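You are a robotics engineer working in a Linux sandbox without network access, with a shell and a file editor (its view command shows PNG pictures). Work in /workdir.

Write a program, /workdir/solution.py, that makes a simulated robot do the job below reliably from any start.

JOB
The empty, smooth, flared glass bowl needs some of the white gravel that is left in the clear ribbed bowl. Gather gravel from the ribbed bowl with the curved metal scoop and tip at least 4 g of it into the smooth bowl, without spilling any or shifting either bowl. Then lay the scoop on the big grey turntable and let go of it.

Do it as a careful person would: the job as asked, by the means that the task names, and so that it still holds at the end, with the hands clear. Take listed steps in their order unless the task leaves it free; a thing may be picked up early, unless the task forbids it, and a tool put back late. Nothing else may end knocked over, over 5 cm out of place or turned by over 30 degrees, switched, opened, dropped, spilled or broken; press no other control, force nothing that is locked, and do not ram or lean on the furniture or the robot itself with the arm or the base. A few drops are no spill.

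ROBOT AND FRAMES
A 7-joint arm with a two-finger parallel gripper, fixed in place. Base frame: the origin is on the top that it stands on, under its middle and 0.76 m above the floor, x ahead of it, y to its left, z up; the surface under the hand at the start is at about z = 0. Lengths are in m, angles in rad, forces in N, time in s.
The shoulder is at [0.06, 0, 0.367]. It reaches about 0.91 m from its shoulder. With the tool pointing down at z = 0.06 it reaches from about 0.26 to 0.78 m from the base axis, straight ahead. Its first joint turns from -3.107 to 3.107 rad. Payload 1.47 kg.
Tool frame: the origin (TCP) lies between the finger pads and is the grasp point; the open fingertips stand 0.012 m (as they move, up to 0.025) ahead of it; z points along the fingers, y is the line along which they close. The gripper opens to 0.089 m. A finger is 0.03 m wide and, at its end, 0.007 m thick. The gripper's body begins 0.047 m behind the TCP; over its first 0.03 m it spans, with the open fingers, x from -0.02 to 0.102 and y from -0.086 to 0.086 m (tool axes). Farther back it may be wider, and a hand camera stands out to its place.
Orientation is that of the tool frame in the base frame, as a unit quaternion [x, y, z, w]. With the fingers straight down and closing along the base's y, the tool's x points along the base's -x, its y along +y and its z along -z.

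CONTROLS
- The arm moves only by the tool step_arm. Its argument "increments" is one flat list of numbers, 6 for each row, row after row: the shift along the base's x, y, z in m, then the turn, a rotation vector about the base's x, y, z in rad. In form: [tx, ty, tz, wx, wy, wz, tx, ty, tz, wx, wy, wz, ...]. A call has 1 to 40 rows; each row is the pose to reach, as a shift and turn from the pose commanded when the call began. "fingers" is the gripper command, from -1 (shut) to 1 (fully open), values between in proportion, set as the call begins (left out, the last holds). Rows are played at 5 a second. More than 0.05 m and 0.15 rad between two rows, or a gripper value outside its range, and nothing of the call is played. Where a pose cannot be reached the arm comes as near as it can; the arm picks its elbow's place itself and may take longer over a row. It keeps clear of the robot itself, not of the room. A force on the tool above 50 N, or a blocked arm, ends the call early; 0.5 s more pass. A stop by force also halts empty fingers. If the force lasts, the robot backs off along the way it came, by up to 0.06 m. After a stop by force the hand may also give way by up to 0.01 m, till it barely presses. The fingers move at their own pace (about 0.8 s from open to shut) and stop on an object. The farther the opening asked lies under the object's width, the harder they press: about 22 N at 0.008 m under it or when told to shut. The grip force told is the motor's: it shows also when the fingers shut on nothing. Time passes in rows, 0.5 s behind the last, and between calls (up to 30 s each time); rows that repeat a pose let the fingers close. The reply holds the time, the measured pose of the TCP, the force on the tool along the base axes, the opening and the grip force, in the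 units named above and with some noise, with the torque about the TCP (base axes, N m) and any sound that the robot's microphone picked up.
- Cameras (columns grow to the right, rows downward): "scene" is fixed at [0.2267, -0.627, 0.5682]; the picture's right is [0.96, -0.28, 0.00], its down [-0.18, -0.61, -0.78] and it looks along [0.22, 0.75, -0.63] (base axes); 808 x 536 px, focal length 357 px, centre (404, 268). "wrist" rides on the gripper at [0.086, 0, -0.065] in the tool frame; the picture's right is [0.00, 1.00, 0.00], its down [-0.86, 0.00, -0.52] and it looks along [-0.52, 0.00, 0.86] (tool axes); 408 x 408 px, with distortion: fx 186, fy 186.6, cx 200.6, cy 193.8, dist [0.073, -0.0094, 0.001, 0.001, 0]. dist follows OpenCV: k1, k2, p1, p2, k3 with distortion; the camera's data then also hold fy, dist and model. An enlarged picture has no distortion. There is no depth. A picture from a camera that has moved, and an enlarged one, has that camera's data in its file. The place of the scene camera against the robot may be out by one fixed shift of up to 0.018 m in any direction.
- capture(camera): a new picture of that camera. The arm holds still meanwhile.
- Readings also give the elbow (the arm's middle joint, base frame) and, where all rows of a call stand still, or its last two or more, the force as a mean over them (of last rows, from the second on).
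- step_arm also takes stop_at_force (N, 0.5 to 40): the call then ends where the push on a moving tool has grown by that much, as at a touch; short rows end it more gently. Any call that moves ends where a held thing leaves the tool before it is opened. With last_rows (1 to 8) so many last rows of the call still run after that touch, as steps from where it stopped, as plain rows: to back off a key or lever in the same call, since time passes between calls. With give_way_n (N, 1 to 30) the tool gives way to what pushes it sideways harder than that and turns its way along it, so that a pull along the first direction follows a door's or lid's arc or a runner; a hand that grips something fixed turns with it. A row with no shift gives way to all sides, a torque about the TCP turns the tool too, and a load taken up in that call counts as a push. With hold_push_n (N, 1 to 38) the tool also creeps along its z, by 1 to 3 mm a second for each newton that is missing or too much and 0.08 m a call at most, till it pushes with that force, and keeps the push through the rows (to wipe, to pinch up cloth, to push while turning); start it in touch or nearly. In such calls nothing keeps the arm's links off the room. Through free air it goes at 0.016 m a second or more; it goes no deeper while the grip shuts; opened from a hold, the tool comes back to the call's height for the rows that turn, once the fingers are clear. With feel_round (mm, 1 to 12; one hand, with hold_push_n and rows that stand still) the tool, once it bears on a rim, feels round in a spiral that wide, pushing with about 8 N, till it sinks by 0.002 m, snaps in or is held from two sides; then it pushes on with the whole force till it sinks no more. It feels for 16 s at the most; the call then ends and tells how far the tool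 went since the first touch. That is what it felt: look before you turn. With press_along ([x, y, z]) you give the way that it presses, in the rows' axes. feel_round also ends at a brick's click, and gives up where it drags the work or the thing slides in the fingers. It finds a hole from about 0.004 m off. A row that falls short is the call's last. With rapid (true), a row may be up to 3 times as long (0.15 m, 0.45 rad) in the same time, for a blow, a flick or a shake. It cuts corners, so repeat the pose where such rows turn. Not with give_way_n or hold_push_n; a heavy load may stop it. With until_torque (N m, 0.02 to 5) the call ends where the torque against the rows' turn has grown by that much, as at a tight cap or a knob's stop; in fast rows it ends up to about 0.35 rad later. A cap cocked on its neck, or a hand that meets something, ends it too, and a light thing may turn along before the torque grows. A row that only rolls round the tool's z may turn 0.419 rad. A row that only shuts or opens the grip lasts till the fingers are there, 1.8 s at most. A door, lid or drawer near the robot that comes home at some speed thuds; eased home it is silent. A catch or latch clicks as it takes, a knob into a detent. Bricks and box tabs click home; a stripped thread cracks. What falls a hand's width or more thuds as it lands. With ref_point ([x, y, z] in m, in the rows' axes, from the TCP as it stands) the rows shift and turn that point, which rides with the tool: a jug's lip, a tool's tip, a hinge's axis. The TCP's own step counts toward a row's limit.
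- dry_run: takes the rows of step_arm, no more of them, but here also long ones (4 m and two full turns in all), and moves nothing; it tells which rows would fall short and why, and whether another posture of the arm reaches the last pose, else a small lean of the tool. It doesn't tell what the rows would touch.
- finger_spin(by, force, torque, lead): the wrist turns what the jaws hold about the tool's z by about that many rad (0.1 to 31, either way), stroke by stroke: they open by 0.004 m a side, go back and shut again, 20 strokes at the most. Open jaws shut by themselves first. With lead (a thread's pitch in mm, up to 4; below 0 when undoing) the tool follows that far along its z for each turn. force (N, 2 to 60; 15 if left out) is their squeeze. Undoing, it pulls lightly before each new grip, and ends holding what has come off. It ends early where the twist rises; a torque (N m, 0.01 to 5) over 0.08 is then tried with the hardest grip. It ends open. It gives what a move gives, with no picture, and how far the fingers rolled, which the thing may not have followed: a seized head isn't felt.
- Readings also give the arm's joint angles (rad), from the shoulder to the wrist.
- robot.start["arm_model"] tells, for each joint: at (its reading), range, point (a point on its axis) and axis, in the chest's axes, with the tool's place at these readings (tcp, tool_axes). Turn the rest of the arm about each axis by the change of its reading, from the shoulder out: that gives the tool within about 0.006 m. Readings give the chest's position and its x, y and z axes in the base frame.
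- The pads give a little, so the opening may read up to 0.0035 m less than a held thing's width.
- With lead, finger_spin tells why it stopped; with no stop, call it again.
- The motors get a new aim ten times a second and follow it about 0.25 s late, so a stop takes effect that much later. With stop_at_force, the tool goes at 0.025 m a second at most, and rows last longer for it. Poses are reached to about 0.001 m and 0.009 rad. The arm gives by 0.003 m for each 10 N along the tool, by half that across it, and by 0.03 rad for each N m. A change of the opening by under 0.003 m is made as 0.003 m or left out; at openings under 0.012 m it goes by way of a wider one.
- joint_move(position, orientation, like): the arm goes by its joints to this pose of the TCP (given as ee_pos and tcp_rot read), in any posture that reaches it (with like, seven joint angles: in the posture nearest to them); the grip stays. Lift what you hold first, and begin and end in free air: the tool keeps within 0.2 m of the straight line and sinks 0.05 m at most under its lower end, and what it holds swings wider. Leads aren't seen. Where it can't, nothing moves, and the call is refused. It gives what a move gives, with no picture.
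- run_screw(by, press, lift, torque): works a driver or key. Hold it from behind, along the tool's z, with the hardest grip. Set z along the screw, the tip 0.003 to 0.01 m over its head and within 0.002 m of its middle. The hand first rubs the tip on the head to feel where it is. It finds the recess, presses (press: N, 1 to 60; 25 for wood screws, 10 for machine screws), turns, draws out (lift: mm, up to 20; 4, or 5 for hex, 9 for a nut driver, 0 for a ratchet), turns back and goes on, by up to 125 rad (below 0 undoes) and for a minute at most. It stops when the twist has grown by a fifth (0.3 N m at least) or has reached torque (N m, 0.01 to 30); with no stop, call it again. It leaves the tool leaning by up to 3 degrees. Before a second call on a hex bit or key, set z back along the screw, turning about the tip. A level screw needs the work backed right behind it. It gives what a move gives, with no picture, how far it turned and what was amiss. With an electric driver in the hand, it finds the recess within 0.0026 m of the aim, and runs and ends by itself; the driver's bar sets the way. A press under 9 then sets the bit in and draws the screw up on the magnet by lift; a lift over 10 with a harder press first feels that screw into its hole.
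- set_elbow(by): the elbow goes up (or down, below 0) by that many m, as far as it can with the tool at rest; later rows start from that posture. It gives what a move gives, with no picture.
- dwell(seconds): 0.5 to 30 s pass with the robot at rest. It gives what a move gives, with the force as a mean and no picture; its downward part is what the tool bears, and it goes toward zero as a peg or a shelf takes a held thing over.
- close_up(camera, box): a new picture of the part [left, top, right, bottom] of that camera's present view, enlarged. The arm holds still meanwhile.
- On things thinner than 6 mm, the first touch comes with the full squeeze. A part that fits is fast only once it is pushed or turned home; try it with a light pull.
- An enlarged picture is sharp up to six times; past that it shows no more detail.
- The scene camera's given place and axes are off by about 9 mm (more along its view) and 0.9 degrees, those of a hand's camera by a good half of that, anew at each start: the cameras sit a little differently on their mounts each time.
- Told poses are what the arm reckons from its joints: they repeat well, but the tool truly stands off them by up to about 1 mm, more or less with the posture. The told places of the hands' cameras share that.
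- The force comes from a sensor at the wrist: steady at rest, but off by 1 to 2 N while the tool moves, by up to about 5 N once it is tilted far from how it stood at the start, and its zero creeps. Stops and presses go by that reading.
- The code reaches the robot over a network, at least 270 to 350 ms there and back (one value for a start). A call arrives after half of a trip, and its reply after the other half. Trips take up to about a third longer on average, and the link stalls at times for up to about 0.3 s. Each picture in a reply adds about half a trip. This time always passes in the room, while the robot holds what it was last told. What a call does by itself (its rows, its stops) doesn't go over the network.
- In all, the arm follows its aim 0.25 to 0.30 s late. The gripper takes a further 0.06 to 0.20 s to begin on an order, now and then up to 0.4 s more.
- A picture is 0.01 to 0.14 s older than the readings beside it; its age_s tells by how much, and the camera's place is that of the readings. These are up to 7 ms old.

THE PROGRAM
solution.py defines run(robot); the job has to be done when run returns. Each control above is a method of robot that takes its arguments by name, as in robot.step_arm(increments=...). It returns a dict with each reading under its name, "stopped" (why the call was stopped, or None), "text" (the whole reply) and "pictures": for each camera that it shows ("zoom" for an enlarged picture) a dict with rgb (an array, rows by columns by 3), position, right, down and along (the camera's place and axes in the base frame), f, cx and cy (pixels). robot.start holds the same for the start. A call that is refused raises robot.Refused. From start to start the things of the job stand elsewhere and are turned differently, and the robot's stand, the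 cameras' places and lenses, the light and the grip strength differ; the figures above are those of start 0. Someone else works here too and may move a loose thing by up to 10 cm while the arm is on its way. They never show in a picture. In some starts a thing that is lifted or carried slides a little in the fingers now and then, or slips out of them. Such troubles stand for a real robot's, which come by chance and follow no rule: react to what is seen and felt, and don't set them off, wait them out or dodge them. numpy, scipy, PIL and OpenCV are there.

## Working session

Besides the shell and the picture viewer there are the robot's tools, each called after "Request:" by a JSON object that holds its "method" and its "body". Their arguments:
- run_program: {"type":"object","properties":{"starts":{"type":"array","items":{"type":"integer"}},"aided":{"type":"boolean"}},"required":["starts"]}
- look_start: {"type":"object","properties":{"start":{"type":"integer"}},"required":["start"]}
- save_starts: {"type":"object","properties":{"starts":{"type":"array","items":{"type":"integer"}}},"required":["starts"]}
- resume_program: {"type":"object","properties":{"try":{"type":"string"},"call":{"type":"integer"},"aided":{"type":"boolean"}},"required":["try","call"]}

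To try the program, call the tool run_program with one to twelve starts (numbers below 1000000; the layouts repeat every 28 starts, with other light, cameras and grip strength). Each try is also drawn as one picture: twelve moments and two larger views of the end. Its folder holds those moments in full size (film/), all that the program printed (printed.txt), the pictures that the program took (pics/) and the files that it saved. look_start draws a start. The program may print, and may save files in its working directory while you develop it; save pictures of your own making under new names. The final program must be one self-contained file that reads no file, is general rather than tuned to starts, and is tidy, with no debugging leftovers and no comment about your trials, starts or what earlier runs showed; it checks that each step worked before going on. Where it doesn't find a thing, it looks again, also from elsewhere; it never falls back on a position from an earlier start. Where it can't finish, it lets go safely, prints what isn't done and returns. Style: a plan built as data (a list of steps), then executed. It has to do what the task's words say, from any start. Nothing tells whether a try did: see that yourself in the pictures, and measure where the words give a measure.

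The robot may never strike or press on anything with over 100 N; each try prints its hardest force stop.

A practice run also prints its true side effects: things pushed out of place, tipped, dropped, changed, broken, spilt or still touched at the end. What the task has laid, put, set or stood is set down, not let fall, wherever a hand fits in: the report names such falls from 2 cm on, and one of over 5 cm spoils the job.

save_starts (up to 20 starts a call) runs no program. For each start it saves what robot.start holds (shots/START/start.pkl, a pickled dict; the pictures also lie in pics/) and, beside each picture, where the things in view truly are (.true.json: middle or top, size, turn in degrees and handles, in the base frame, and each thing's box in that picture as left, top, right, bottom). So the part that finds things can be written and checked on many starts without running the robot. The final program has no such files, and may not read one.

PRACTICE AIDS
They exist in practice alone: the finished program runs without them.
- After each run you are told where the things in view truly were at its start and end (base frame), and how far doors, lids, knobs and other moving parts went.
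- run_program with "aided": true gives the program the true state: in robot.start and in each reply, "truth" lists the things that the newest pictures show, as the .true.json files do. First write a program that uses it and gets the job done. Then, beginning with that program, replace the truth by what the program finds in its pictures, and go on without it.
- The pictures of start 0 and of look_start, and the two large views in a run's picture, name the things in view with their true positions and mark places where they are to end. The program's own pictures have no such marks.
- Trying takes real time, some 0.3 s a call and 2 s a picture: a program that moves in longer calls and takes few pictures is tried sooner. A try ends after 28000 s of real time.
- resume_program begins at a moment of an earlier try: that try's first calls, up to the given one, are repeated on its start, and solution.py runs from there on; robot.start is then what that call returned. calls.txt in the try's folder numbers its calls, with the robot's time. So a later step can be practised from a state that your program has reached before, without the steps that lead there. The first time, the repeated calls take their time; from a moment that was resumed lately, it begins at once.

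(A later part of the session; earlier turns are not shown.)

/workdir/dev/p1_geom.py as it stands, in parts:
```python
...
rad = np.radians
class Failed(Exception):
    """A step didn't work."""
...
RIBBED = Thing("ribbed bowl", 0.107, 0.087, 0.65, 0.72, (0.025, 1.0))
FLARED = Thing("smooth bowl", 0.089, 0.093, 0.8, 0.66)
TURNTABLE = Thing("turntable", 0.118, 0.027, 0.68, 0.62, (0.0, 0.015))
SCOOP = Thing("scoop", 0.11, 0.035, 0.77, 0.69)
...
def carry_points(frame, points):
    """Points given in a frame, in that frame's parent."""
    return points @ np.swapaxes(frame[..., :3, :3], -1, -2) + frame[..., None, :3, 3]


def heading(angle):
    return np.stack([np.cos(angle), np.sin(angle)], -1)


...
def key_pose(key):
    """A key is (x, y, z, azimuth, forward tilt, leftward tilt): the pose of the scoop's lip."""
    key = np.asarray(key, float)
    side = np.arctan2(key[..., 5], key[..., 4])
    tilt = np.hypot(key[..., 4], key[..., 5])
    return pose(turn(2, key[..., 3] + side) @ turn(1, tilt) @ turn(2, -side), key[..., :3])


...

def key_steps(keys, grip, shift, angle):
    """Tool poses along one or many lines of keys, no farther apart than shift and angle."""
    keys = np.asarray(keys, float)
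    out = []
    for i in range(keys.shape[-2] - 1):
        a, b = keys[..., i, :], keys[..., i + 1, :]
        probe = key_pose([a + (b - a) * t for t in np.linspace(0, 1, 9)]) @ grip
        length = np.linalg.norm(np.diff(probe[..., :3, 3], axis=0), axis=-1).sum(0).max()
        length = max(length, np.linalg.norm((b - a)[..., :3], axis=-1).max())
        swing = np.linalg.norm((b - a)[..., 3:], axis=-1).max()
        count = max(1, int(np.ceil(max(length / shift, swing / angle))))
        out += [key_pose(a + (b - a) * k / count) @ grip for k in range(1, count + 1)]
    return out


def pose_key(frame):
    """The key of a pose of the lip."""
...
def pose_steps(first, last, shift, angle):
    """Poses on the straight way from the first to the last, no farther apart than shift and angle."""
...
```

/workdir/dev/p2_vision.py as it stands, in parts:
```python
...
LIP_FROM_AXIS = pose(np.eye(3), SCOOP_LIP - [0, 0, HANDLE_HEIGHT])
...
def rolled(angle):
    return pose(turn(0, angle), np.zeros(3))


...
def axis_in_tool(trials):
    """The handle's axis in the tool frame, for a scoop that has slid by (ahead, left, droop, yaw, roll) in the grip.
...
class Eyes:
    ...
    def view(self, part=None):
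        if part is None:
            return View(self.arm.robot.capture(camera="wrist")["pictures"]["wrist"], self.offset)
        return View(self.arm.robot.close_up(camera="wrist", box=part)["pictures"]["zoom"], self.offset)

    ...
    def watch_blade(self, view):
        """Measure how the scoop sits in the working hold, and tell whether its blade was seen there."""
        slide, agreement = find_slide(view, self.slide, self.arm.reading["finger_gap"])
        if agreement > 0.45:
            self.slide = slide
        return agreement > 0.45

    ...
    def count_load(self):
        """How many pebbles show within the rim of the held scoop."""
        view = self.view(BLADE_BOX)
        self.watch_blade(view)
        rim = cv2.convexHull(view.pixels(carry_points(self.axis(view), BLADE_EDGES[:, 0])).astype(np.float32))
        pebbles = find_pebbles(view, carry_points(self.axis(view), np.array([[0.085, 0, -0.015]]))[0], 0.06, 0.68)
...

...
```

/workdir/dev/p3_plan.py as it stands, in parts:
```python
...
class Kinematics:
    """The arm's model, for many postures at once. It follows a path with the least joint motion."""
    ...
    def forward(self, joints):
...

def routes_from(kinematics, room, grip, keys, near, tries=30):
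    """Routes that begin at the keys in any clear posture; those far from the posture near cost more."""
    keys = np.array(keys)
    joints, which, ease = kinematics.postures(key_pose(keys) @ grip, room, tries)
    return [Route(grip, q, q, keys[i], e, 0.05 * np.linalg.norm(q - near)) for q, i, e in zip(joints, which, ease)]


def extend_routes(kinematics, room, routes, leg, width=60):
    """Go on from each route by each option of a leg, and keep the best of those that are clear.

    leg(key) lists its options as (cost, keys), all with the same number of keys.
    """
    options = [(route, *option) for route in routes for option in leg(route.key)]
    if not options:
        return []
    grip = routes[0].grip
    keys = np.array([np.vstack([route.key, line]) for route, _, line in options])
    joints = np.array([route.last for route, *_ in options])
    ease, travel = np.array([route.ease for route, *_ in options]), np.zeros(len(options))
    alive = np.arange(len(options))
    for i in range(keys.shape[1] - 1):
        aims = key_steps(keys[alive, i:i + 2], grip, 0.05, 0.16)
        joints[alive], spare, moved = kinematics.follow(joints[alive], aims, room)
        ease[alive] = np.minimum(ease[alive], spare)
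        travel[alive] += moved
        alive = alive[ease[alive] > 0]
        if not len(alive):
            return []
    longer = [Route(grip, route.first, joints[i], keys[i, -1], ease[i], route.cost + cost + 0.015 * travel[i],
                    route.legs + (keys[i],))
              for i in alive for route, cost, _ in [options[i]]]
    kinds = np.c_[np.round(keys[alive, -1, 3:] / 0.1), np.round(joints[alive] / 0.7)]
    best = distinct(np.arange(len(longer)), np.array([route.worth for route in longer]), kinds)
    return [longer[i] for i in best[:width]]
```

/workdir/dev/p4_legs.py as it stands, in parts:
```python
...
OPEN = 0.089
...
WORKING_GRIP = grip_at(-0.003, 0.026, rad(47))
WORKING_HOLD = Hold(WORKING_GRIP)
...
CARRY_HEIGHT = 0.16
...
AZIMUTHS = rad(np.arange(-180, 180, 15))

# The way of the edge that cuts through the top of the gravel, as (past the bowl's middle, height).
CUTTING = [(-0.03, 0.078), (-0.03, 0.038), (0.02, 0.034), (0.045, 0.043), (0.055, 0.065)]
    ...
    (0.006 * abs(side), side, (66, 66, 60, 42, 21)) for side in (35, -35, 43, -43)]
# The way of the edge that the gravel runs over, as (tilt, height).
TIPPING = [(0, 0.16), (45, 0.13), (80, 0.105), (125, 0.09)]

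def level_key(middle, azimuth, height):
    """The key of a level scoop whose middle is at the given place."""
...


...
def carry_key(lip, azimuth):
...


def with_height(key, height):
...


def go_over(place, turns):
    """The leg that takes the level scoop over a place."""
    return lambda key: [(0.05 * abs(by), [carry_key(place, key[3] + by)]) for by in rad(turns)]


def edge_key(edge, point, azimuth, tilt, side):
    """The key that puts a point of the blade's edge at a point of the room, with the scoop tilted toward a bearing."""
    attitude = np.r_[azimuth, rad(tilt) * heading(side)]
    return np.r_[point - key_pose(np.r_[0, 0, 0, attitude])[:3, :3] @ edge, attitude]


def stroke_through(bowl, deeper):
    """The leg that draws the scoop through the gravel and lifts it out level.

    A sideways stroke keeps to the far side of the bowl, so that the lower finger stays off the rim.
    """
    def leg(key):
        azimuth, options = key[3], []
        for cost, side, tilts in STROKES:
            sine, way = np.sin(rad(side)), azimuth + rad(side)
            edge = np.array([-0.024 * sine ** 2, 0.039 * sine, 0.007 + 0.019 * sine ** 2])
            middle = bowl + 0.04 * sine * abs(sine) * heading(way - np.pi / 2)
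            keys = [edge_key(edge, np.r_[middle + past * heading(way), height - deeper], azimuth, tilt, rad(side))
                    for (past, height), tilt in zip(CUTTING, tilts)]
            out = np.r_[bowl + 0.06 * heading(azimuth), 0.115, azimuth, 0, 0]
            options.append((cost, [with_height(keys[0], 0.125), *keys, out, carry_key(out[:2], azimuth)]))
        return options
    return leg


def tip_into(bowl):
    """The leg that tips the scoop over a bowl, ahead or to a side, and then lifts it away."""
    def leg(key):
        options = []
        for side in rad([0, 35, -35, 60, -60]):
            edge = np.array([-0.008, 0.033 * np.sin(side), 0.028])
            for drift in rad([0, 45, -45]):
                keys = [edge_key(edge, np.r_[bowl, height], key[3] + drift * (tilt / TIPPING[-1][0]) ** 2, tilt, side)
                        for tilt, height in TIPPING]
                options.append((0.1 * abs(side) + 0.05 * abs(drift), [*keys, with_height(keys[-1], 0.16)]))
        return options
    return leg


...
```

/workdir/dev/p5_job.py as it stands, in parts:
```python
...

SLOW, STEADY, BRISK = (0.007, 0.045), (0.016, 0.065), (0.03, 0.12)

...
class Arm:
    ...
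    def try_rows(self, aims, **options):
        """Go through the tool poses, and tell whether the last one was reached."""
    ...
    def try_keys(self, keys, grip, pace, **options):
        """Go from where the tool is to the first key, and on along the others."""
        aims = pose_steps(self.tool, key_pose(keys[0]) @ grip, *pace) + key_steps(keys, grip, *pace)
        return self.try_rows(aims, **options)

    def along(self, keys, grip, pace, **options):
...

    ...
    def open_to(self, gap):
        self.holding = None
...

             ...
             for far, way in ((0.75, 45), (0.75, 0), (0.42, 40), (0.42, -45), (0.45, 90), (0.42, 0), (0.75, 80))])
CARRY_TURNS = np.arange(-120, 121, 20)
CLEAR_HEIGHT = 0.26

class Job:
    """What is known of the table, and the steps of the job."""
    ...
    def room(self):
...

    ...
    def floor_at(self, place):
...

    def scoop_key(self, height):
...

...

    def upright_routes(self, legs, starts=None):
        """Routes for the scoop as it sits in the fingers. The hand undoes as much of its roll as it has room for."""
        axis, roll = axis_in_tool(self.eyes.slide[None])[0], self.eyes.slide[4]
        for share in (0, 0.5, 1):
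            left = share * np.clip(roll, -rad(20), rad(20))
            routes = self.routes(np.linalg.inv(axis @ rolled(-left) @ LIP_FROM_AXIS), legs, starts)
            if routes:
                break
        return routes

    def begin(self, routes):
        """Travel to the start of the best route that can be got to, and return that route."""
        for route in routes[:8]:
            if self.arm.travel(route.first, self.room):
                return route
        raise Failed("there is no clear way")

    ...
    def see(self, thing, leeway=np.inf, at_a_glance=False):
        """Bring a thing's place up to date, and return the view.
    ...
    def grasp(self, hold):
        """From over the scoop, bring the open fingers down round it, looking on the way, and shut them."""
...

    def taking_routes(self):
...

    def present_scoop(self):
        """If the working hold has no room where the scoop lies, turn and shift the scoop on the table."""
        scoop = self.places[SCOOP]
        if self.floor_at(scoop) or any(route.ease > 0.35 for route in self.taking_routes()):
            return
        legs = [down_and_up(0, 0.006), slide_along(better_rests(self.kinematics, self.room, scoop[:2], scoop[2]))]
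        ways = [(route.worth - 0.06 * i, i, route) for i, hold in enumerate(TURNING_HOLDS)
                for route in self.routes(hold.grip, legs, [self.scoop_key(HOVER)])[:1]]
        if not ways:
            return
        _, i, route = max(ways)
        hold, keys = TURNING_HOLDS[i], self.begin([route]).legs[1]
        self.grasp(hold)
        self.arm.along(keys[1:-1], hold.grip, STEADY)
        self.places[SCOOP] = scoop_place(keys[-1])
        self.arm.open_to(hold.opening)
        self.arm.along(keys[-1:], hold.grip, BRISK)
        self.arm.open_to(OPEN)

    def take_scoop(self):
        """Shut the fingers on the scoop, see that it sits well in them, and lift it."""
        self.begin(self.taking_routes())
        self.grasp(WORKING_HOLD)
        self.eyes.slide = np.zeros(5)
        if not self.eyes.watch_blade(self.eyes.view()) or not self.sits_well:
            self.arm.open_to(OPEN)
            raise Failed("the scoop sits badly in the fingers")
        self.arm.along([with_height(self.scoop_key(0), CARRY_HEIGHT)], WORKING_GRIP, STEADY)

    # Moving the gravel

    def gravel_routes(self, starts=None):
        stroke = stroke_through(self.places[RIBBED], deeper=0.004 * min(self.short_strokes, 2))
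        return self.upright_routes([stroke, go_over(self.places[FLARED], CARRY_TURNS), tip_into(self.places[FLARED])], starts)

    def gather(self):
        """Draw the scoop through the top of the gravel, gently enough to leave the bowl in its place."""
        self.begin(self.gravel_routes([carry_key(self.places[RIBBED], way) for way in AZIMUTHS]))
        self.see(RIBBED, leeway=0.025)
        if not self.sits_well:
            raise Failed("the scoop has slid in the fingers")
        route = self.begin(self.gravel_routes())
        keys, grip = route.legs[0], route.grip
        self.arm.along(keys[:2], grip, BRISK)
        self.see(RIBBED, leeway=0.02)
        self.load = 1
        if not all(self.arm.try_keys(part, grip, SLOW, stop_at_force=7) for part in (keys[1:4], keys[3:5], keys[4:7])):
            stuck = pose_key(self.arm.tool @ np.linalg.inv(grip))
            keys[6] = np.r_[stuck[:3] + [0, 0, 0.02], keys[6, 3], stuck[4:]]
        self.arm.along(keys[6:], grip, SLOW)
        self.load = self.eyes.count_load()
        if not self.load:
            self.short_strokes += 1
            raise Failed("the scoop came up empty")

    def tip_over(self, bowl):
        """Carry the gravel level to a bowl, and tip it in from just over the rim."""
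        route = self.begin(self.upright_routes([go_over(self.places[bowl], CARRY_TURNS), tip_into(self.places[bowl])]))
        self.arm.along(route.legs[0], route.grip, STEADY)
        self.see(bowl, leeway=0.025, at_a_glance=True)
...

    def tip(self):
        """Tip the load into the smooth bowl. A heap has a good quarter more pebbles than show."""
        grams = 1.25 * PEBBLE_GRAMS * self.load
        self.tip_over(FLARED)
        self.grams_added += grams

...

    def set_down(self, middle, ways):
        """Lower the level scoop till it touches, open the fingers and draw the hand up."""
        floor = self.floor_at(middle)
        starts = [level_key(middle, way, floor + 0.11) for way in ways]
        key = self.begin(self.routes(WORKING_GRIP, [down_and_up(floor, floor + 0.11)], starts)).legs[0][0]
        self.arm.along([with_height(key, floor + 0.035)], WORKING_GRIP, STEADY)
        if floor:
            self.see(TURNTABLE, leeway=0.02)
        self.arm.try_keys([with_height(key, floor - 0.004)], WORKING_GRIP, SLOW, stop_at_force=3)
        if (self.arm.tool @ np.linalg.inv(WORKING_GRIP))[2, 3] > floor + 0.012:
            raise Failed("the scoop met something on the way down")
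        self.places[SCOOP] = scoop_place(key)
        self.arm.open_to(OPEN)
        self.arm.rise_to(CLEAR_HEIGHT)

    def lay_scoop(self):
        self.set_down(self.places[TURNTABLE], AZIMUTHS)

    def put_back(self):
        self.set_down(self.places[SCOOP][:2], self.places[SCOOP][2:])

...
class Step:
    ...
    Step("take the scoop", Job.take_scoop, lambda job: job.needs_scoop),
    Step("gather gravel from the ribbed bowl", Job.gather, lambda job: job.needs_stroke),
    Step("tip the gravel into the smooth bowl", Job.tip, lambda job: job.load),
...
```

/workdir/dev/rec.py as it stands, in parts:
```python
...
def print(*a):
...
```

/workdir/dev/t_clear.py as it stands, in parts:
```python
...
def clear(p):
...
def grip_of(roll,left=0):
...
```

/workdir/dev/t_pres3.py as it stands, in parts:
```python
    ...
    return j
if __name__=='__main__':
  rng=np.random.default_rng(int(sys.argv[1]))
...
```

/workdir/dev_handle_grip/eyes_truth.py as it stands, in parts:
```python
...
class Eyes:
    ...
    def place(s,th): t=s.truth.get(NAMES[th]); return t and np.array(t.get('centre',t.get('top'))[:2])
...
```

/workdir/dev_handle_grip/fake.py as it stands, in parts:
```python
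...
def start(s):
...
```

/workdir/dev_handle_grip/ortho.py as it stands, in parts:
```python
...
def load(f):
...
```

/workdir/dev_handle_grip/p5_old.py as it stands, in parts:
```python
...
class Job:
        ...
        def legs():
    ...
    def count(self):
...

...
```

```bash
cd /workdir; cat > dev/t_reach.py <<'EOF'
import sys,time; sys.path.insert(0,'dev'); from t_clear import *; import pickle
st=pickle.load(open('shots/17/start.pkl','rb')); K=Kinematics(st); SH=np.array([.06,0,.367])
T,p,a=K.forward(np.zeros((1,7))); W=carry_points(np.linalg.inv(T[0]),p[0,5:6])[0]; OFF=np.hypot(*W[:2]); BACK=W[2]
def spare(T):
    c=T[...,:3,3]+BACK*T[...,:3,2]; d=SH-c; h=(d*T[...,:3,2]).sum(-1); r=np.sqrt((d*d).sum(-1)-h*h)
    return .6456-np.hypot(r-OFF,h)
def stroke(az,side,tilts,cut,off,bowl=np.zeros(2)):
    sine,way=np.sin(rad(side)),az+rad(side)
    edge=np.array([-0.024*sine**2,0.039*sine,0.007+0.019*sine**2])
    middle=bowl+off*np.sign(sine)*heading(way-np.pi/2)
    return np.array([edge_key(edge,np.r_[middle+past*heading(way),h],az,t,rad(side)) for (past,h),t in zip(cut,tilts)])
def judge(keys,bowl,rolls=(-18,-10,10,18)):
    ks=np.concatenate([np.linspace(a,b,4,endpoint=False) for a,b in zip(keys,keys[1:])]+[keys[-1:]]); T=key_pose(ks); B=np.r_[bowl,0]
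    return ([spare(key_pose(keys)@grip_of(r)) for r in rolls],clear(carry_points(T,BL)-B).min(),[clear(carry_points(T@grip_of(r),FT)-B).min() for r in rolls])
if __name__=='__main__':
    bowl=np.array([.815,.417]); print(W)
    for side,tilts,shift,off in [(-43,(66,66,60,42,21),0,.0186),(-43,(60,60,55,40,21),0,.0186),(-43,(55,55,50,36,18),0,.0186),(-50,(60,60,55,40,21),0,.0235),(-50,(66,66,60,42,21),0,.0235),(-58,(60,60,55,40,21),0,.029),(-58,(66,66,60,42,21),0,.029),(-43,(66,66,60,42,21),-.01,.0186),(-43,(66,66,60,42,21),0,.008),(-43,(60,60,55,40,21),0,.008)]:
        best=None
        for az in rad(np.arange(-90,90,5)):
            keys=stroke(az,side,tilts,[(p+shift,h) for p,h in CUTTING],off,bowl); s,c,f=judge(keys,bowl)
            if best is None or s[1].min()>best[0]: best=(s[1].min(),az,s,c,f)
        _,az,s,c,f=best; print(side,tilts,shift,off,'az',round(np.degrees(az)),'spare',[int(x.min()*1e3) for x in s],(s[1]*1e3).round(),'blade %d'%(c*1e3),'finger',(np.array(f)*1e3).round())
EOF
python3 dev/t_reach.py
```

```text
[-7.59562229e-02  3.44202144e-05 -2.46827575e-01]
-43 (66, 66, 60, 42, 21) 0 0.0186 az -20 spare [13, 3, -30, -46] [14.  9.  8. 10.  4.] blade 13 finger [ 6. 11. 17. 18.]
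-43 (60, 60, 55, 40, 21) 0 0.0186 az -15 spare [14, 5, -21, -36] [14.  9.  6.  9. 10.] blade 12 finger [ 0.  6. 13. 14.]
-43 (55, 55, 50, 36, 18) 0 0.0186 az -15 spare [16, 7, -22, -38] [15. 10.  8.  9.  8.] blade 11 finger [-4.  1.  9. 10.]
-50 (60, 60, 55, 40, 21) 0 0.0235 az -10 spare [20, 13, -8, -21] [22. 16. 14. 16. 17.] blade 7 finger [-4.  0. 13. 15.]
-50 (66, 66, 60, 42, 21) 0 0.0235 az -15 spare [19, 12, -16, -31] [23. 16. 17. 18. 12.] blade 9 finger [-3.  2. 16. 18.]
-58 (60, 60, 55, 40, 21) 0 0.029 az -5 spare [23, 20, 2, -8] [28. 20. 20. 22. 22.] blade 3 finger [-12.  -7.   2.   8.]
-58 (66, 66, 60, 42, 21) 0 0.029 az -5 spare [23, 19, 2, -8] [28. 20. 19. 22. 22.] blade 5 finger [-13.  -8.   0.   6.]
-43 (66, 66, 60, 42, 21) -0.01 0.0186 az -15 spare [13, 4, -22, -37] [12.  7.  4.  9.  9.] blade 8 finger [ 4.  4. 10. 11.]
-43 (66, 66, 60, 42, 21) 0 0.008 az -20 spare [24, 14, -19, -36] [24. 19. 19. 20. 14.] blade 18 finger [ 3.  5.  9. 10.]
-43 (60, 60, 55, 40, 21) 0 0.008 az -15 spare [25, 16, -10, -25] [24. 19. 16. 19. 20.] blade 16 finger [ 1. -1.  5.  6.]
```

```bash
cd /workdir; cat > dev/t_reach2.py <<'EOF'
import sys; sys.path.insert(0,'dev'); from t_reach import *
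bowl=np.array([.815,.417]); B=np.r_[bowl,0]
def show(side,tilts,cut,off):
    best=None
    for az in rad(np.arange(-60,30,5)):
        keys=stroke(az,side,tilts,cut,off,bowl); s=spare(key_pose(keys)@grip_of(-10))
        if best is None or s.min()>best[0]: best=(s.min(),az,s,keys)
    _,az,s,keys=best
    ks=np.concatenate([np.linspace(a,b,2,endpoint=False) for a,b in zip(keys,keys[1:])]+[keys[-1:]]); T=key_pose(ks)
    print(side,tilts,off,cut,'az',round(np.degrees(az)),'spare',(s*1e3).round().astype(int),'\n   blade',(clear(carry_points(T,BL)-B).min(1)*1e3).round().astype(int),'low',(carry_points(T,BL)[...,2].min(1)*1e3).round().astype(int),'\n   f-10',(clear(carry_points(T@grip_of(-10),FT)-B).min(1)*1e3).round().astype(int),'f-18',(clear(carry_points(T@grip_of(-18),FT)-B).min(1)*1e3).round().astype(int))
show(-43,(66,66,60,42,21),CUTTING,.0186)
show(-43,(66,66,60,42,21),CUTTING,.008)
C2=[(-0.03,0.078),(-0.025,0.039),(0.02,0.036),(0.04,0.05),(0.05,0.075)]
show(-43,(66,66,62,46,24),C2,.008)
show(-45,(70,70,64,48,26),C2,.008)
show(-45,(70,70,64,48,26),C2,.004)
show(-48,(72,72,66,50,28),C2,.012)
EOF
python3 dev/t_reach2.py
```

```text
-43 (66, 66, 60, 42, 21) 0.0186 [(-0.03, 0.078), (-0.03, 0.038), (0.02, 0.034), (0.045, 0.043), (0.055, 0.065)] az -20 spare [14  9  8 10  4] 
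   blade [36 27 13 19 18 19 17 22 25] low [79 59 39 37 34 38 42 51 60] 
   f-10 [45 26 11 16 13 17 16 19 19] f-18 [43 24  7  8  6  8  6  8  8]
-43 (66, 66, 60, 42, 21) 0.008 [(-0.03, 0.078), (-0.03, 0.038), (0.02, 0.034), (0.045, 0.043), (0.055, 0.065)] az -20 spare [24 19 19 20 14] 
   blade [44 33 18 24 23 23 22 27 28] low [79 59 39 37 34 38 42 51 60] 
   f-10 [43 24  5 15 14 17 15 16 14] f-18 [41 23  3 10  7  9  8  8  5]
-43 (66, 66, 62, 46, 24) 0.008 [(-0.03, 0.078), (-0.025, 0.039), (0.02, 0.036), (0.04, 0.05), (0.05, 0.075)] az -20 spare [24 19 19 22 17] 
   blade [44 34 21 26 25 29 30 35 32] low [79 59 40 38 37 43 49 60 70] 
   f-10 [43 25  9 17 16 22 24 25 24] f-18 [41 24  6 11  9 14 17 20 19]
-45 (70, 70, 64, 48, 26) 0.008 [(-0.03, 0.078), (-0.025, 0.039), (0.02, 0.036), (0.04, 0.05), (0.05, 0.075)] az -20 spare [29 24 24 26 21] 
   blade [44 35 22 27 26 29 31 35 32] low [78 59 39 38 37 43 49 60 71] 
   f-10 [44 26 11 13 13 19 23 24 24] f-18 [42 25  8  8  7 12 15 19 19]
-45 (70, 70, 64, 48, 26) 0.004 [(-0.03, 0.078), (-0.025, 0.039), (0.02, 0.036), (0.04, 0.05), (0.05, 0.075)] az -20 spare [33 27 28 30 25] 
   blade [46 37 23 29 27 30 32 32 29] low [78 59 39 38 37 43 49 60 71] 
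   f-10 [43 25  9 15 15 20 20 21 21] f-18 [41 24  7 11 11 14 17 17 17]
-48 (72, 72, 66, 50, 28) 0.012 [(-0.03, 0.078), (-0.025, 0.039), (0.02, 0.036), (0.04, 0.05), (0.05, 0.075)] az -20 spare [32 26 28 30 22] 
   blade [41 32 20 26 25 28 29 35 35] low [78 59 39 38 36 43 50 61 71] 
   f-10 [42 25  7  6  7 14 20 25 25] f-18 [41 22  5  2  2  6 10 17 18]
```

```bash
cd /workdir; for f in runs/0[12][0-9]_*/log.txt runs/030*/log.txt; do awk -v f=$f '/^[a-z]+ t=/{s=$1} /stop:/&&s=="gather"{print f,$0}' $f; done | cut -c1-150; echo; grep -E '^ +#|^[a-z]+ t=|Could' runs/030_start56/log.txt | grep -E 'turnta|^[a-zC]' | head -24 | cut -c1-200; echo; head -30 runs/030_start67/log.txt | cut -c1-160
```

```text
runs/029_start55/log.txt    stop: row 22: the force on the tool changed b [0.9, -0.6, 3.3] z 0.1439 scoopz 0.143 t 67.3
runs/029_start55/log.txt    stop: row 19: the force on the tool changed b [1.2, -0.8, 3.8] z 0.1447 scoopz 0.142 t 170.2
runs/030_start56/log.txt    stop: ing left the tool; the commanded pose i [-0.7, -0.2, -0.2] z 0.1859 scoopz 0.015 t 112.6

findthings t=0.0
      #3 turnta r0.60 [530 a0.74 v0.71 g0.065] [3 a0.70 v1.00 g0.003] [353 a0.44 v0.76 g0.005]
      #4 turnta r0.04 [0 a0.67 v1.00 g0.002]
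      #7 turnta r0.60 [26 a0.51 v0.43 gnan] [987 a0.36 v0.43 gnan] [300 a0.31 v1.00 g0.016]
      #8 turnta r0.60 [511 a0.68 v0.61 g0.078] [186 a0.48 v0.64 g0.003] [493 a0.46 v0.70 g0.063]
      #9 turnta r0.60 [514 a0.88 v1.00 g0.060] [18 a0.51 v0.46 gnan] [924 a0.50 v0.89 g0.004]
      #10 turnta r0.60 [855 a0.50 v0.79 g0.004] [676 a0.33 v0.86 g0.007] [902 a0.31 v0.88 g0.004]
      #11 turnta r0.60 [475 a0.63 v0.60 g0.051] [1261 a0.47 v0.76 g0.009] [1036 a0.42 v0.50 g0.004]
      #12 turnta r0.60 [524 a0.82 v0.82 g0.048] [2 a0.62 v0.49 g0.004] [933 a0.42 v1.00 g0.005]
      #13 turnta r0.04 [3 a0.66 v0.52 g0.003]
Could not find the things: not seen: turntable.
findthings t=50.3
      #14 turnta r0.60 [531 a0.73 v0.71 g0.066] [1 a0.72 v1.00 g0.003] [351 a0.42 v0.77 g0.005]
      #15 turnta r0.04 [0 a0.71 v1.00 g0.002]
presentscoop t=52.0
takescoop t=52.0
Could not take the scoop: the scoop has left the fingers.
findthings t=85.0
presentscoop t=87.2
takescoop t=87.2
gather t=110.9
Could not gather gravel from the ribbed bowl: the scoop has left the fingers.
findthings t=117.9
Could not find the things: not seen: scoop.

findthings t=0.0
Could not find the things: the arm found no way there.
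findthings t=12.7
      #2 ribbed r0.60 [225 a0.53 v0.44 g0.010] [50 a0.40 v0.42 g0.038] [462 a0.35 v0.85 g0.007]
      #2 turnta r0.60 [345 a0.56 v0.47 g0.005] [541 a0.42 v0.43 gnan] [291 a0.30 v0.85 g0.013]
      #3 turnta r0.04 [347 a0.47 v0.48 g0.004] [351 a0.34 v0.56 g0.008]
      #3 smooth r0.60 [2 a0.68 v0.53] [190 a0.49 v0.46] [508 a0.39 v0.79]
      #4 smooth r0.04 [3 a0.72 v0.56]
      #4 scoop r0.60 [6/3 a0.74 v0.86] [290/-139 a0.58 v1.00] [330/-49 a0.49 v0.82]
      #5 scoop r0.04 [3/0 a0.82 v0.84]
      #6 ribbed r0.60 [4 a0.81 v1.00 g0.068] [520 a0.76 v0.83 g0.003] [214 a0.45 v1.00 g0.003]
      #7 ribbed r0.04 [6 a0.91 v1.00 g0.194]
      #7 turnta r0.60 [590 a0.77 v1.00 g0.055] [1 a0.74 v0.82 g0.002] [346 a0.50 v1.00 g0.003]
      #8 turnta r0.04 [2 a0.93 v0.81 g0.003]
      #8 smooth r0.60 [5 a0.81 v1.00] [183 a0.61 v1.00] [253 a0.51 v1.00]
      #9 smooth r0.04 [4 a0.99 v1.00]
presentscoop t=26.6
      #10 scoop r0.13 [3/0 a0.85 v1.00] [130/13 a0.59 v0.56] [90/-171 a0.53 v0.80]
      #11 scoop r0.13 [3/0 a0.84 v1.00] [43/178 a0.66 v0.86] [96/167 a0.48 v0.76]
      close [0] 0.0737
takescoop t=58.6
      route ease 1.15 [[274.0, 0.0, 0.0]]
      #12 scoop r0.13 [1/0 a0.90 v0.93] [51/177 a0.62 v0.59] [62/-178 a0.49 v0.54]
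      #13 scoop r0.13 [1/0 a0.87 v0.87] [52/178 a0.63 v0.49] [53/-178 a0.54 v0.51]
      close [] 0.0733
      #14 slide [ -0.4  -1.1  -1.7  -0.8 -10.2] a0.88 gap 0.0733
gather t=78.2
      route ease 0.39 [[-60.0, 48.0, -45.0], [-120.0, -4.0, 0.0], [-126.0, 45.0, 0.0]]
      #15 slide [ -1.7  -2.1  -2.3  -0.4 -15.3] a0.88 gap 0.0719
      #15 ribbed r0.13 [3 a0.87 v0.71 gnan] [87 a0.29 v0.51 g0.062] [48 a0.28 v0.33 gnan]
```

```bash
cd /workdir; python3 - <<'EOF'
import re,glob,collections,numpy as np
D=collections.defaultdict(list)
for f in glob.glob('runs/01[6-9]*/log.txt')+glob.glob('runs/02*/log.txt')+glob.glob('runs/03*/log.txt'):
    if '030_start5'in f and f[-9] in '67' : L=open(f).read().split('\n')[:90]
    else: L=open(f).read().split('\n')[:150]
    for l in L:
        m=re.match(r' +#(\d+) (\w+) +r0.04(.*)',l)
        if not m: continue
        for e,a,v,g in re.findall(r'\[(\d+)(?:/-?\d+)? a([\d.]+) v([\d.]+)(?: g([\d.na]+))?\]',m[3])[:1]:
            g=float(g or 0)
            if m[2]=='turnta' and not g<.015 or m[2]=='ribbed' and not g>.025: continue
            D[m[2],int(e)<15].append((float(a),float(v),f[5:-8]))
for k,v in sorted(D.items()):
    v.sort(reverse=not k[1]); print(k,len(v),[(a,s) for a,s,_ in v[:14]])
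EOF
sed -n 1,12p runs/030_start67/calls.txt; python3 - <<'EOF'
import pickle
st=pickle.load(open('/workdir/runs/030_start67/001_start.pkl','rb')); print(st['joint angles'],st['ee_pos'],st['tcp_rot'])
EOF
```

```text
('ribbed', False) 1 [(0.38, 0.54)]
('ribbed', True) 36 [(0.7, 0.54), (0.87, 0.71), (0.89, 1.0), (0.89, 1.0), (0.89, 1.0), (0.9, 1.0), (0.9, 1.0), (0.9, 1.0), (0.9, 1.0), (0.9, 1.0), (0.91, 1.0), (0.91, 1.0), (0.91, 1.0), (0.91, 1.0)]
('scoop', False) 71 [(0.82, 0.75), (0.81, 0.87), (0.75, 0.78), (0.68, 1.0), (0.68, 0.81), (0.68, 0.79), (0.67, 0.84), (0.67, 0.81), (0.66, 0.84), (0.66, 0.84), (0.66, 0.84), (0.66, 0.79), (0.66, 0.78), (0.66, 0.72)]
('scoop', True) 121 [(0.51, 1.0), (0.52, 1.0), (0.52, 1.0), (0.55, 1.0), (0.56, 1.0), (0.57, 1.0), (0.57, 1.0), (0.58, 1.0), (0.62, 1.0), (0.63, 1.0), (0.65, 1.0), (0.66, 0.82), (0.66, 1.0), (0.7, 1.0)]
('smooth', True) 41 [(0.72, 0.56), (0.74, 0.57), (0.76, 0.58), (0.89, 1.0), (0.9, 0.69), (0.92, 0.69), (0.93, 0.92), (0.98, 0.74), (0.98, 0.74), (0.98, 0.74), (0.98, 0.74), (0.98, 0.74), (0.98, 1.0), (0.98, 1.0)]
('turnta', False) 5 [(0.48, 0.5), (0.47, 0.5), (0.47, 0.48), (0.46, 0.62), (0.45, 0.57)]
('turnta', True) 39 [(0.61, 0.47), (0.66, 0.52), (0.67, 1.0), (0.71, 1.0), (0.84, 1.0), (0.84, 1.0), (0.86, 1.0), (0.87, 1.0), (0.87, 1.0), (0.87, 1.0), (0.87, 1.0), (0.88, 1.0), (0.89, 0.89), (0.89, 1.0)]
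1 2.0 s step_arm
2 4.0 s joint_move
3 5.6 s joint_move
4 6.9 s joint_move
5 9.0 s step_arm
6 10.5 s step_arm
7 11.6 s step_arm
8 12.7 s step_arm
9 14.9 s joint_move
10 16.5 s joint_move
11 16.9 s capture
12 18.6 s close_up
[-2.142, -1.033, 1.529, 2.068, 1.073, 1.356, 2.117] [0.5153, -0.1402, 0.2354] [0.001, 1.0, 0.0, 0.001]
```

```bash
cd /workdir; cp -r dev dev_030; python3 - <<'EOF'
def sub(p,*pairs):
    s=open(p).read()
    for a,b in pairs:
        assert s.count(a)==1,(p,a,s.count(a)); s=s.replace(a,b)
    open(p,'w').write(s)
def between(p,a,b,new):
    s=open(p).read(); i=s.index(a); j=s.index(b,i); open(p,'w').write(s[:i]+new+s[j:])
sub('dev/p1_geom.py',('0.68, 0.62, (0.0','0.6, 0.6, (0.0'),
('''def key_steps(keys, grip, shift, angle):
    """Tool poses along one or many lines of keys, no farther apart than shift and angle."""
    keys = np.asarray(keys, float)
    out = []
    for i in range(keys.shape[-2] - 1):
''','''def key_steps(keys, grip, pace):
    """Tool poses along one or many lines of keys. A pace is the longest (shift, turn) of a step; each stretch may have its own."""
    keys = np.asarray(keys, float)
    out = []
    for i, (shift, angle) in enumerate(np.broadcast_to(pace, (keys.shape[-2] - 1, 2))):
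'''))
sub('dev/p3_plan.py',('grip, 0.05, 0.16)','grip, (0.05, 0.16))'))
between('dev/p4_legs.py','# The way of the edge that cuts','# The way of the edge that the gravel','''# Ways of the edge that cuts through the top of the gravel, as (past the bowl's middle, height, tilt).
STEEP_CUT = [(-0.03, 0.078, 66), (-0.03, 0.038, 66), (0.02, 0.034, 60), (0.045, 0.043, 36), (0.055, 0.065, 15)]
SLANT_CUT = [(-0.03, 0.078, 55), (-0.03, 0.038, 55), (0.02, 0.034, 50), (0.045, 0.043, 33), (0.055, 0.065, 14)]
SIDE_CUT = [(-0.03, 0.078, 70), (-0.025, 0.039, 70), (0.02, 0.036, 64), (0.04, 0.05, 48), (0.05, 0.075, 26)]
# A stroke is (cost, its bearing to the left of the scoop, its cut). Sideways strokes reach farther.
STROKES = [(0, 0, STEEP_CUT), (0.1, 0, SLANT_CUT)] + [(0.006 * abs(side), side, SIDE_CUT) for side in (35, -35, 45, -45)]
''')
sub('dev/p4_legs.py',('TIPPING = [(0, 0.16), (45, 0.13),','TIPPING = [(0, 0.16), (40, 0.135),'))
between('dev/p4_legs.py','def go_over','def edge_key','''def go_over(place, turns):
    """The leg that takes the level scoop straight over a place, unless that leads close by the robot's base."""
    def leg(key):
        free = np.linalg.norm(np.linspace(key[:2], place), axis=1).min() > 0.2
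        return [(0.05 * abs(by), [carry_key(place, key[3] + by)]) for by in turns if free]
    return leg


def lower_onto(middle, floor):
    """The leg that takes the scoop over a place, sets it down level there, and raises the hand."""
    return lambda key: [(0.05 * abs(by), [level_key(middle, key[3] + by, height) for height in (0.135, floor, 0.135)])
                        for by in AZIMUTHS]


''')
between('dev/p4_legs.py','def stroke_through','def tip_into','''def stroke_through(bowl, deeper):
    """The leg that draws the scoop through the gravel and lifts it out level."""
    def leg(key):
        azimuth, options = key[3], []
        for cost, side, cut in STROKES:
            sine, way = np.sin(rad(side)), azimuth + rad(side)
            edge = np.array([-0.024 * sine ** 2, 0.039 * sine, 0.007 + 0.019 * sine ** 2])
            middle = bowl + 0.006 * sine * heading(way - np.pi / 2)
            keys = [edge_key(edge, np.r_[middle + past * heading(way), height - deeper], azimuth, tilt, rad(side))
                    for past, height, tilt in cut]
            out = np.r_[bowl + 0.06 * heading(azimuth), 0.115, azimuth, 0, 0]
            options.append((cost, [with_height(keys[0], 0.125), *keys, out, carry_key(out[:2], azimuth)]))
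        return options
    return leg


''')
p='dev/p5_job.py'
sub(p,('SLOW, STEADY, BRISK = (0.007, 0.045), (0.016, 0.065), (0.03, 0.12)','SLOW, GENTLE, STEADY, BRISK, FAST = (0.007, 0.045), (0.013, 0.07), (0.016, 0.065), (0.03, 0.12), (0.042, 0.135)'),
('aims = pose_steps(self.tool, key_pose(keys[0]) @ grip, *pace) + key_steps(keys, grip, *pace)',
 'aims = pose_steps(self.tool, key_pose(keys[0]) @ grip, *np.ravel(pace)[:2]) + key_steps(keys, grip, pace)'),
('CARRY_TURNS = np.arange(-120, 121, 20)\n','CARRY_TURNS = rad(np.arange(-120, 121, 20))\nROOMY = 0.35\n'),
('route.ease > 0.35 for','route.ease > ROOMY for'))
between(p,'    def upright_routes','    def begin','''    def upright_routes(self, legs, starts=None):
        """Routes for the scoop as it sits in the fingers. The hand undoes as much of its roll as it has room for."""
        axis, roll = axis_in_tool(self.eyes.slide[None])[0], self.eyes.slide[4]
        best = []
        for share in (0, 0.5, 1):
            left = share * np.clip(roll, -rad(20), rad(20))
            best = max(best, self.routes(np.linalg.inv(axis @ rolled(-left) @ LIP_FROM_AXIS), legs, starts), key=ease_of)
            if ease_of(best) > 0.2:
                break
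        return best

''')
sub('dev/p3_plan.py',('def routes_from(','''def ease_of(routes):
    return routes[0].ease if routes else -1.0


def routes_from('''))
between(p,'    def take_scoop','    def tip(self)','''    def take_scoop(self):
        """Shut the fingers on the scoop, see that it sits well in them, and lift it."""
        routes = self.taking_routes()
        onward = routes
        for leg in [] if self.served else self.gravel_legs(AZIMUTHS)[:2]:
            onward = extend_routes(self.kinematics, self.room, onward, leg)
        self.begin([route for route in onward if route.ease > ROOMY][:4] + routes)
        self.grasp(WORKING_HOLD)
        self.eyes.slide = np.zeros(5)
        if not self.eyes.watch_blade(self.eyes.view()) or not self.sits_well:
            self.arm.open_to(OPEN)
            raise Failed("the scoop sits badly in the fingers")
        self.arm.along([with_height(self.scoop_key(0), 0.13)], WORKING_GRIP, STEADY)

    # Moving the gravel

    def gravel_legs(self, turns):
        ribbed, flared = self.places[RIBBED], self.places[FLARED]
        return [go_over(ribbed, turns), stroke_through(ribbed, deeper=0.004 * min(self.short_strokes, 2)),
                go_over(flared, CARRY_TURNS), tip_into(flared)]

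    def bring_scoop(self):
        """Bring the scoop level over the gravel: straight there, or else in a posture that has more room."""
        routes = self.upright_routes(self.gravel_legs(AZIMUTHS))
        if ease_of(routes) < ROOMY:
            starts = [carry_key(self.places[RIBBED], way) for way in AZIMUTHS]
            routes = max(routes, self.upright_routes(self.gravel_legs([0]), starts), key=ease_of)
        route = self.begin(routes)
        if not np.allclose(*route.legs[0]):
            self.arm.along(route.legs[0], route.grip, FAST)
        self.see(RIBBED, leeway=0.025)

    def gather(self):
        """Draw the scoop through the top of the gravel, gently enough to leave the bowl in its place."""
        if not self.sits_well:
            raise Failed("the scoop has slid in the fingers")
        route = self.begin(self.upright_routes(self.gravel_legs(rad([0, 10, -10]))))
        keys, grip = route.legs[1], route.grip
        self.load = 1
        self.arm.along(keys[:4], grip, [FAST, BRISK, SLOW])
        if not self.arm.try_keys(keys[3:5], grip, SLOW, stop_at_force=7):
            stuck = pose_key(self.arm.tool @ np.linalg.inv(grip))
            keys[4:6, :2] = stuck[:2]
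            keys[4:6, 2] += 0.005
        self.arm.along(keys[4:], grip, [GENTLE, GENTLE, STEADY, STEADY])
        self.load = self.eyes.count_load()
        if not self.load:
            self.short_strokes += 1
            raise Failed("the scoop came up empty")

    def tip_over(self, bowl):
        """Carry the gravel level to a bowl, and tip it in from just over the rim."""
        before = self.places[bowl]
        route = self.begin(self.upright_routes([go_over(before, CARRY_TURNS), tip_into(before)]))
        keys, grip = route.legs[1], route.grip
        self.arm.along([route.legs[0][0], *keys[:3]], grip, BRISK)
        self.see(bowl, leeway=0.02)
        keys[:, :2] += self.places[bowl] - before
        self.arm.along([*keys[2:5], *[keys[4]] * 3], grip, BRISK)
        for _ in range(2):
            if not self.eyes.count_load():
                break
            self.arm.try_rows([key_pose(with_height(keys[4], keys[4, 2] + up)) @ grip for up in (0.015, 0, 0.015, 0, 0, 0)])
        self.load = 0
        self.arm.along(keys[5:], grip, BRISK)

''')
between(p,'    def set_down','        if floor:\n','''    def set_down(self, middle):
        """Lower the level scoop till it touches, open the fingers and draw the hand up."""
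        floor = self.floor_at(middle)
        routes = self.routes(WORKING_GRIP, [lower_onto(middle, floor)])
        if ease_of(routes) < ROOMY:
            starts = [level_key(middle, way, CARRY_HEIGHT) for way in AZIMUTHS]
            routes = max(routes, self.routes(WORKING_GRIP, [lower_onto(middle, floor)], starts), key=ease_of)
        start, over, key, _ = self.begin(routes).legs[0]
        self.arm.along([start, over, with_height(key, floor + 0.03)], WORKING_GRIP, [FAST, BRISK])
''')
sub(p,('self.set_down(self.places[TURNTABLE], AZIMUTHS)','self.set_down(self.places[TURNTABLE])'),
('self.set_down(self.places[SCOOP][:2], self.places[SCOOP][2:])','self.set_down(self.places[SCOOP][:2])'),
('''    Step("gather gravel from''','''    Step("bring the scoop to the ribbed bowl", Job.bring_scoop, lambda job: job.needs_stroke),
    Step("gather gravel from'''))
EOF
grep -n "key_steps" dev/p[1345]*.py dev/rec.py; sed -n '/def set_down/,/def check_scoop/p' dev/p5_job.py
```

```text
dev/p1_geom.py:106:def key_steps(keys, grip, pace):
dev/p3_plan.py:237:        aims = key_steps(keys[alive, i:i + 2], grip, (0.05, 0.16))
dev/p5_job.py:55:        aims = pose_steps(self.tool, key_pose(keys[0]) @ grip, *np.ravel(pace)[:2]) + key_steps(keys, grip, pace)
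dev/p5_old.py:59:        aims = pose_steps(self.tool, key_pose(keys[0]) @ grip, *pace) + key_steps(keys, grip, *pace)
    def set_down(self, middle):
        """Lower the level scoop till it touches, open the fingers and draw the hand up."""
        floor = self.floor_at(middle)
        routes = self.routes(WORKING_GRIP, [lower_onto(middle, floor)])
        if ease_of(routes) < ROOMY:
            starts = [level_key(middle, way, CARRY_HEIGHT) for way in AZIMUTHS]
            routes = max(routes, self.routes(WORKING_GRIP, [lower_onto(middle, floor)], starts), key=ease_of)
        start, over, key, _ = self.begin(routes).legs[0]
        self.arm.along([start, over, with_height(key, floor + 0.03)], WORKING_GRIP, [FAST, BRISK])
        if floor:
            self.see(TURNTABLE, leeway=0.02)
        self.arm.try_keys([with_height(key, floor - 0.004)], WORKING_GRIP, SLOW, stop_at_force=3)
        if (self.arm.tool @ np.linalg.inv(WORKING_GRIP))[2, 3] > floor + 0.012:
            raise Failed("the scoop met something on the way down")
        self.places[SCOOP] = scoop_place(key)
        self.arm.open_to(OPEN)
        self.arm.rise_to(CLEAR_HEIGHT)

    def lay_scoop(self):
        self.set_down(self.places[TURNTABLE])

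    def put_back(self):
        self.set_down(self.places[SCOOP][:2])

    def check_scoop(self):
```

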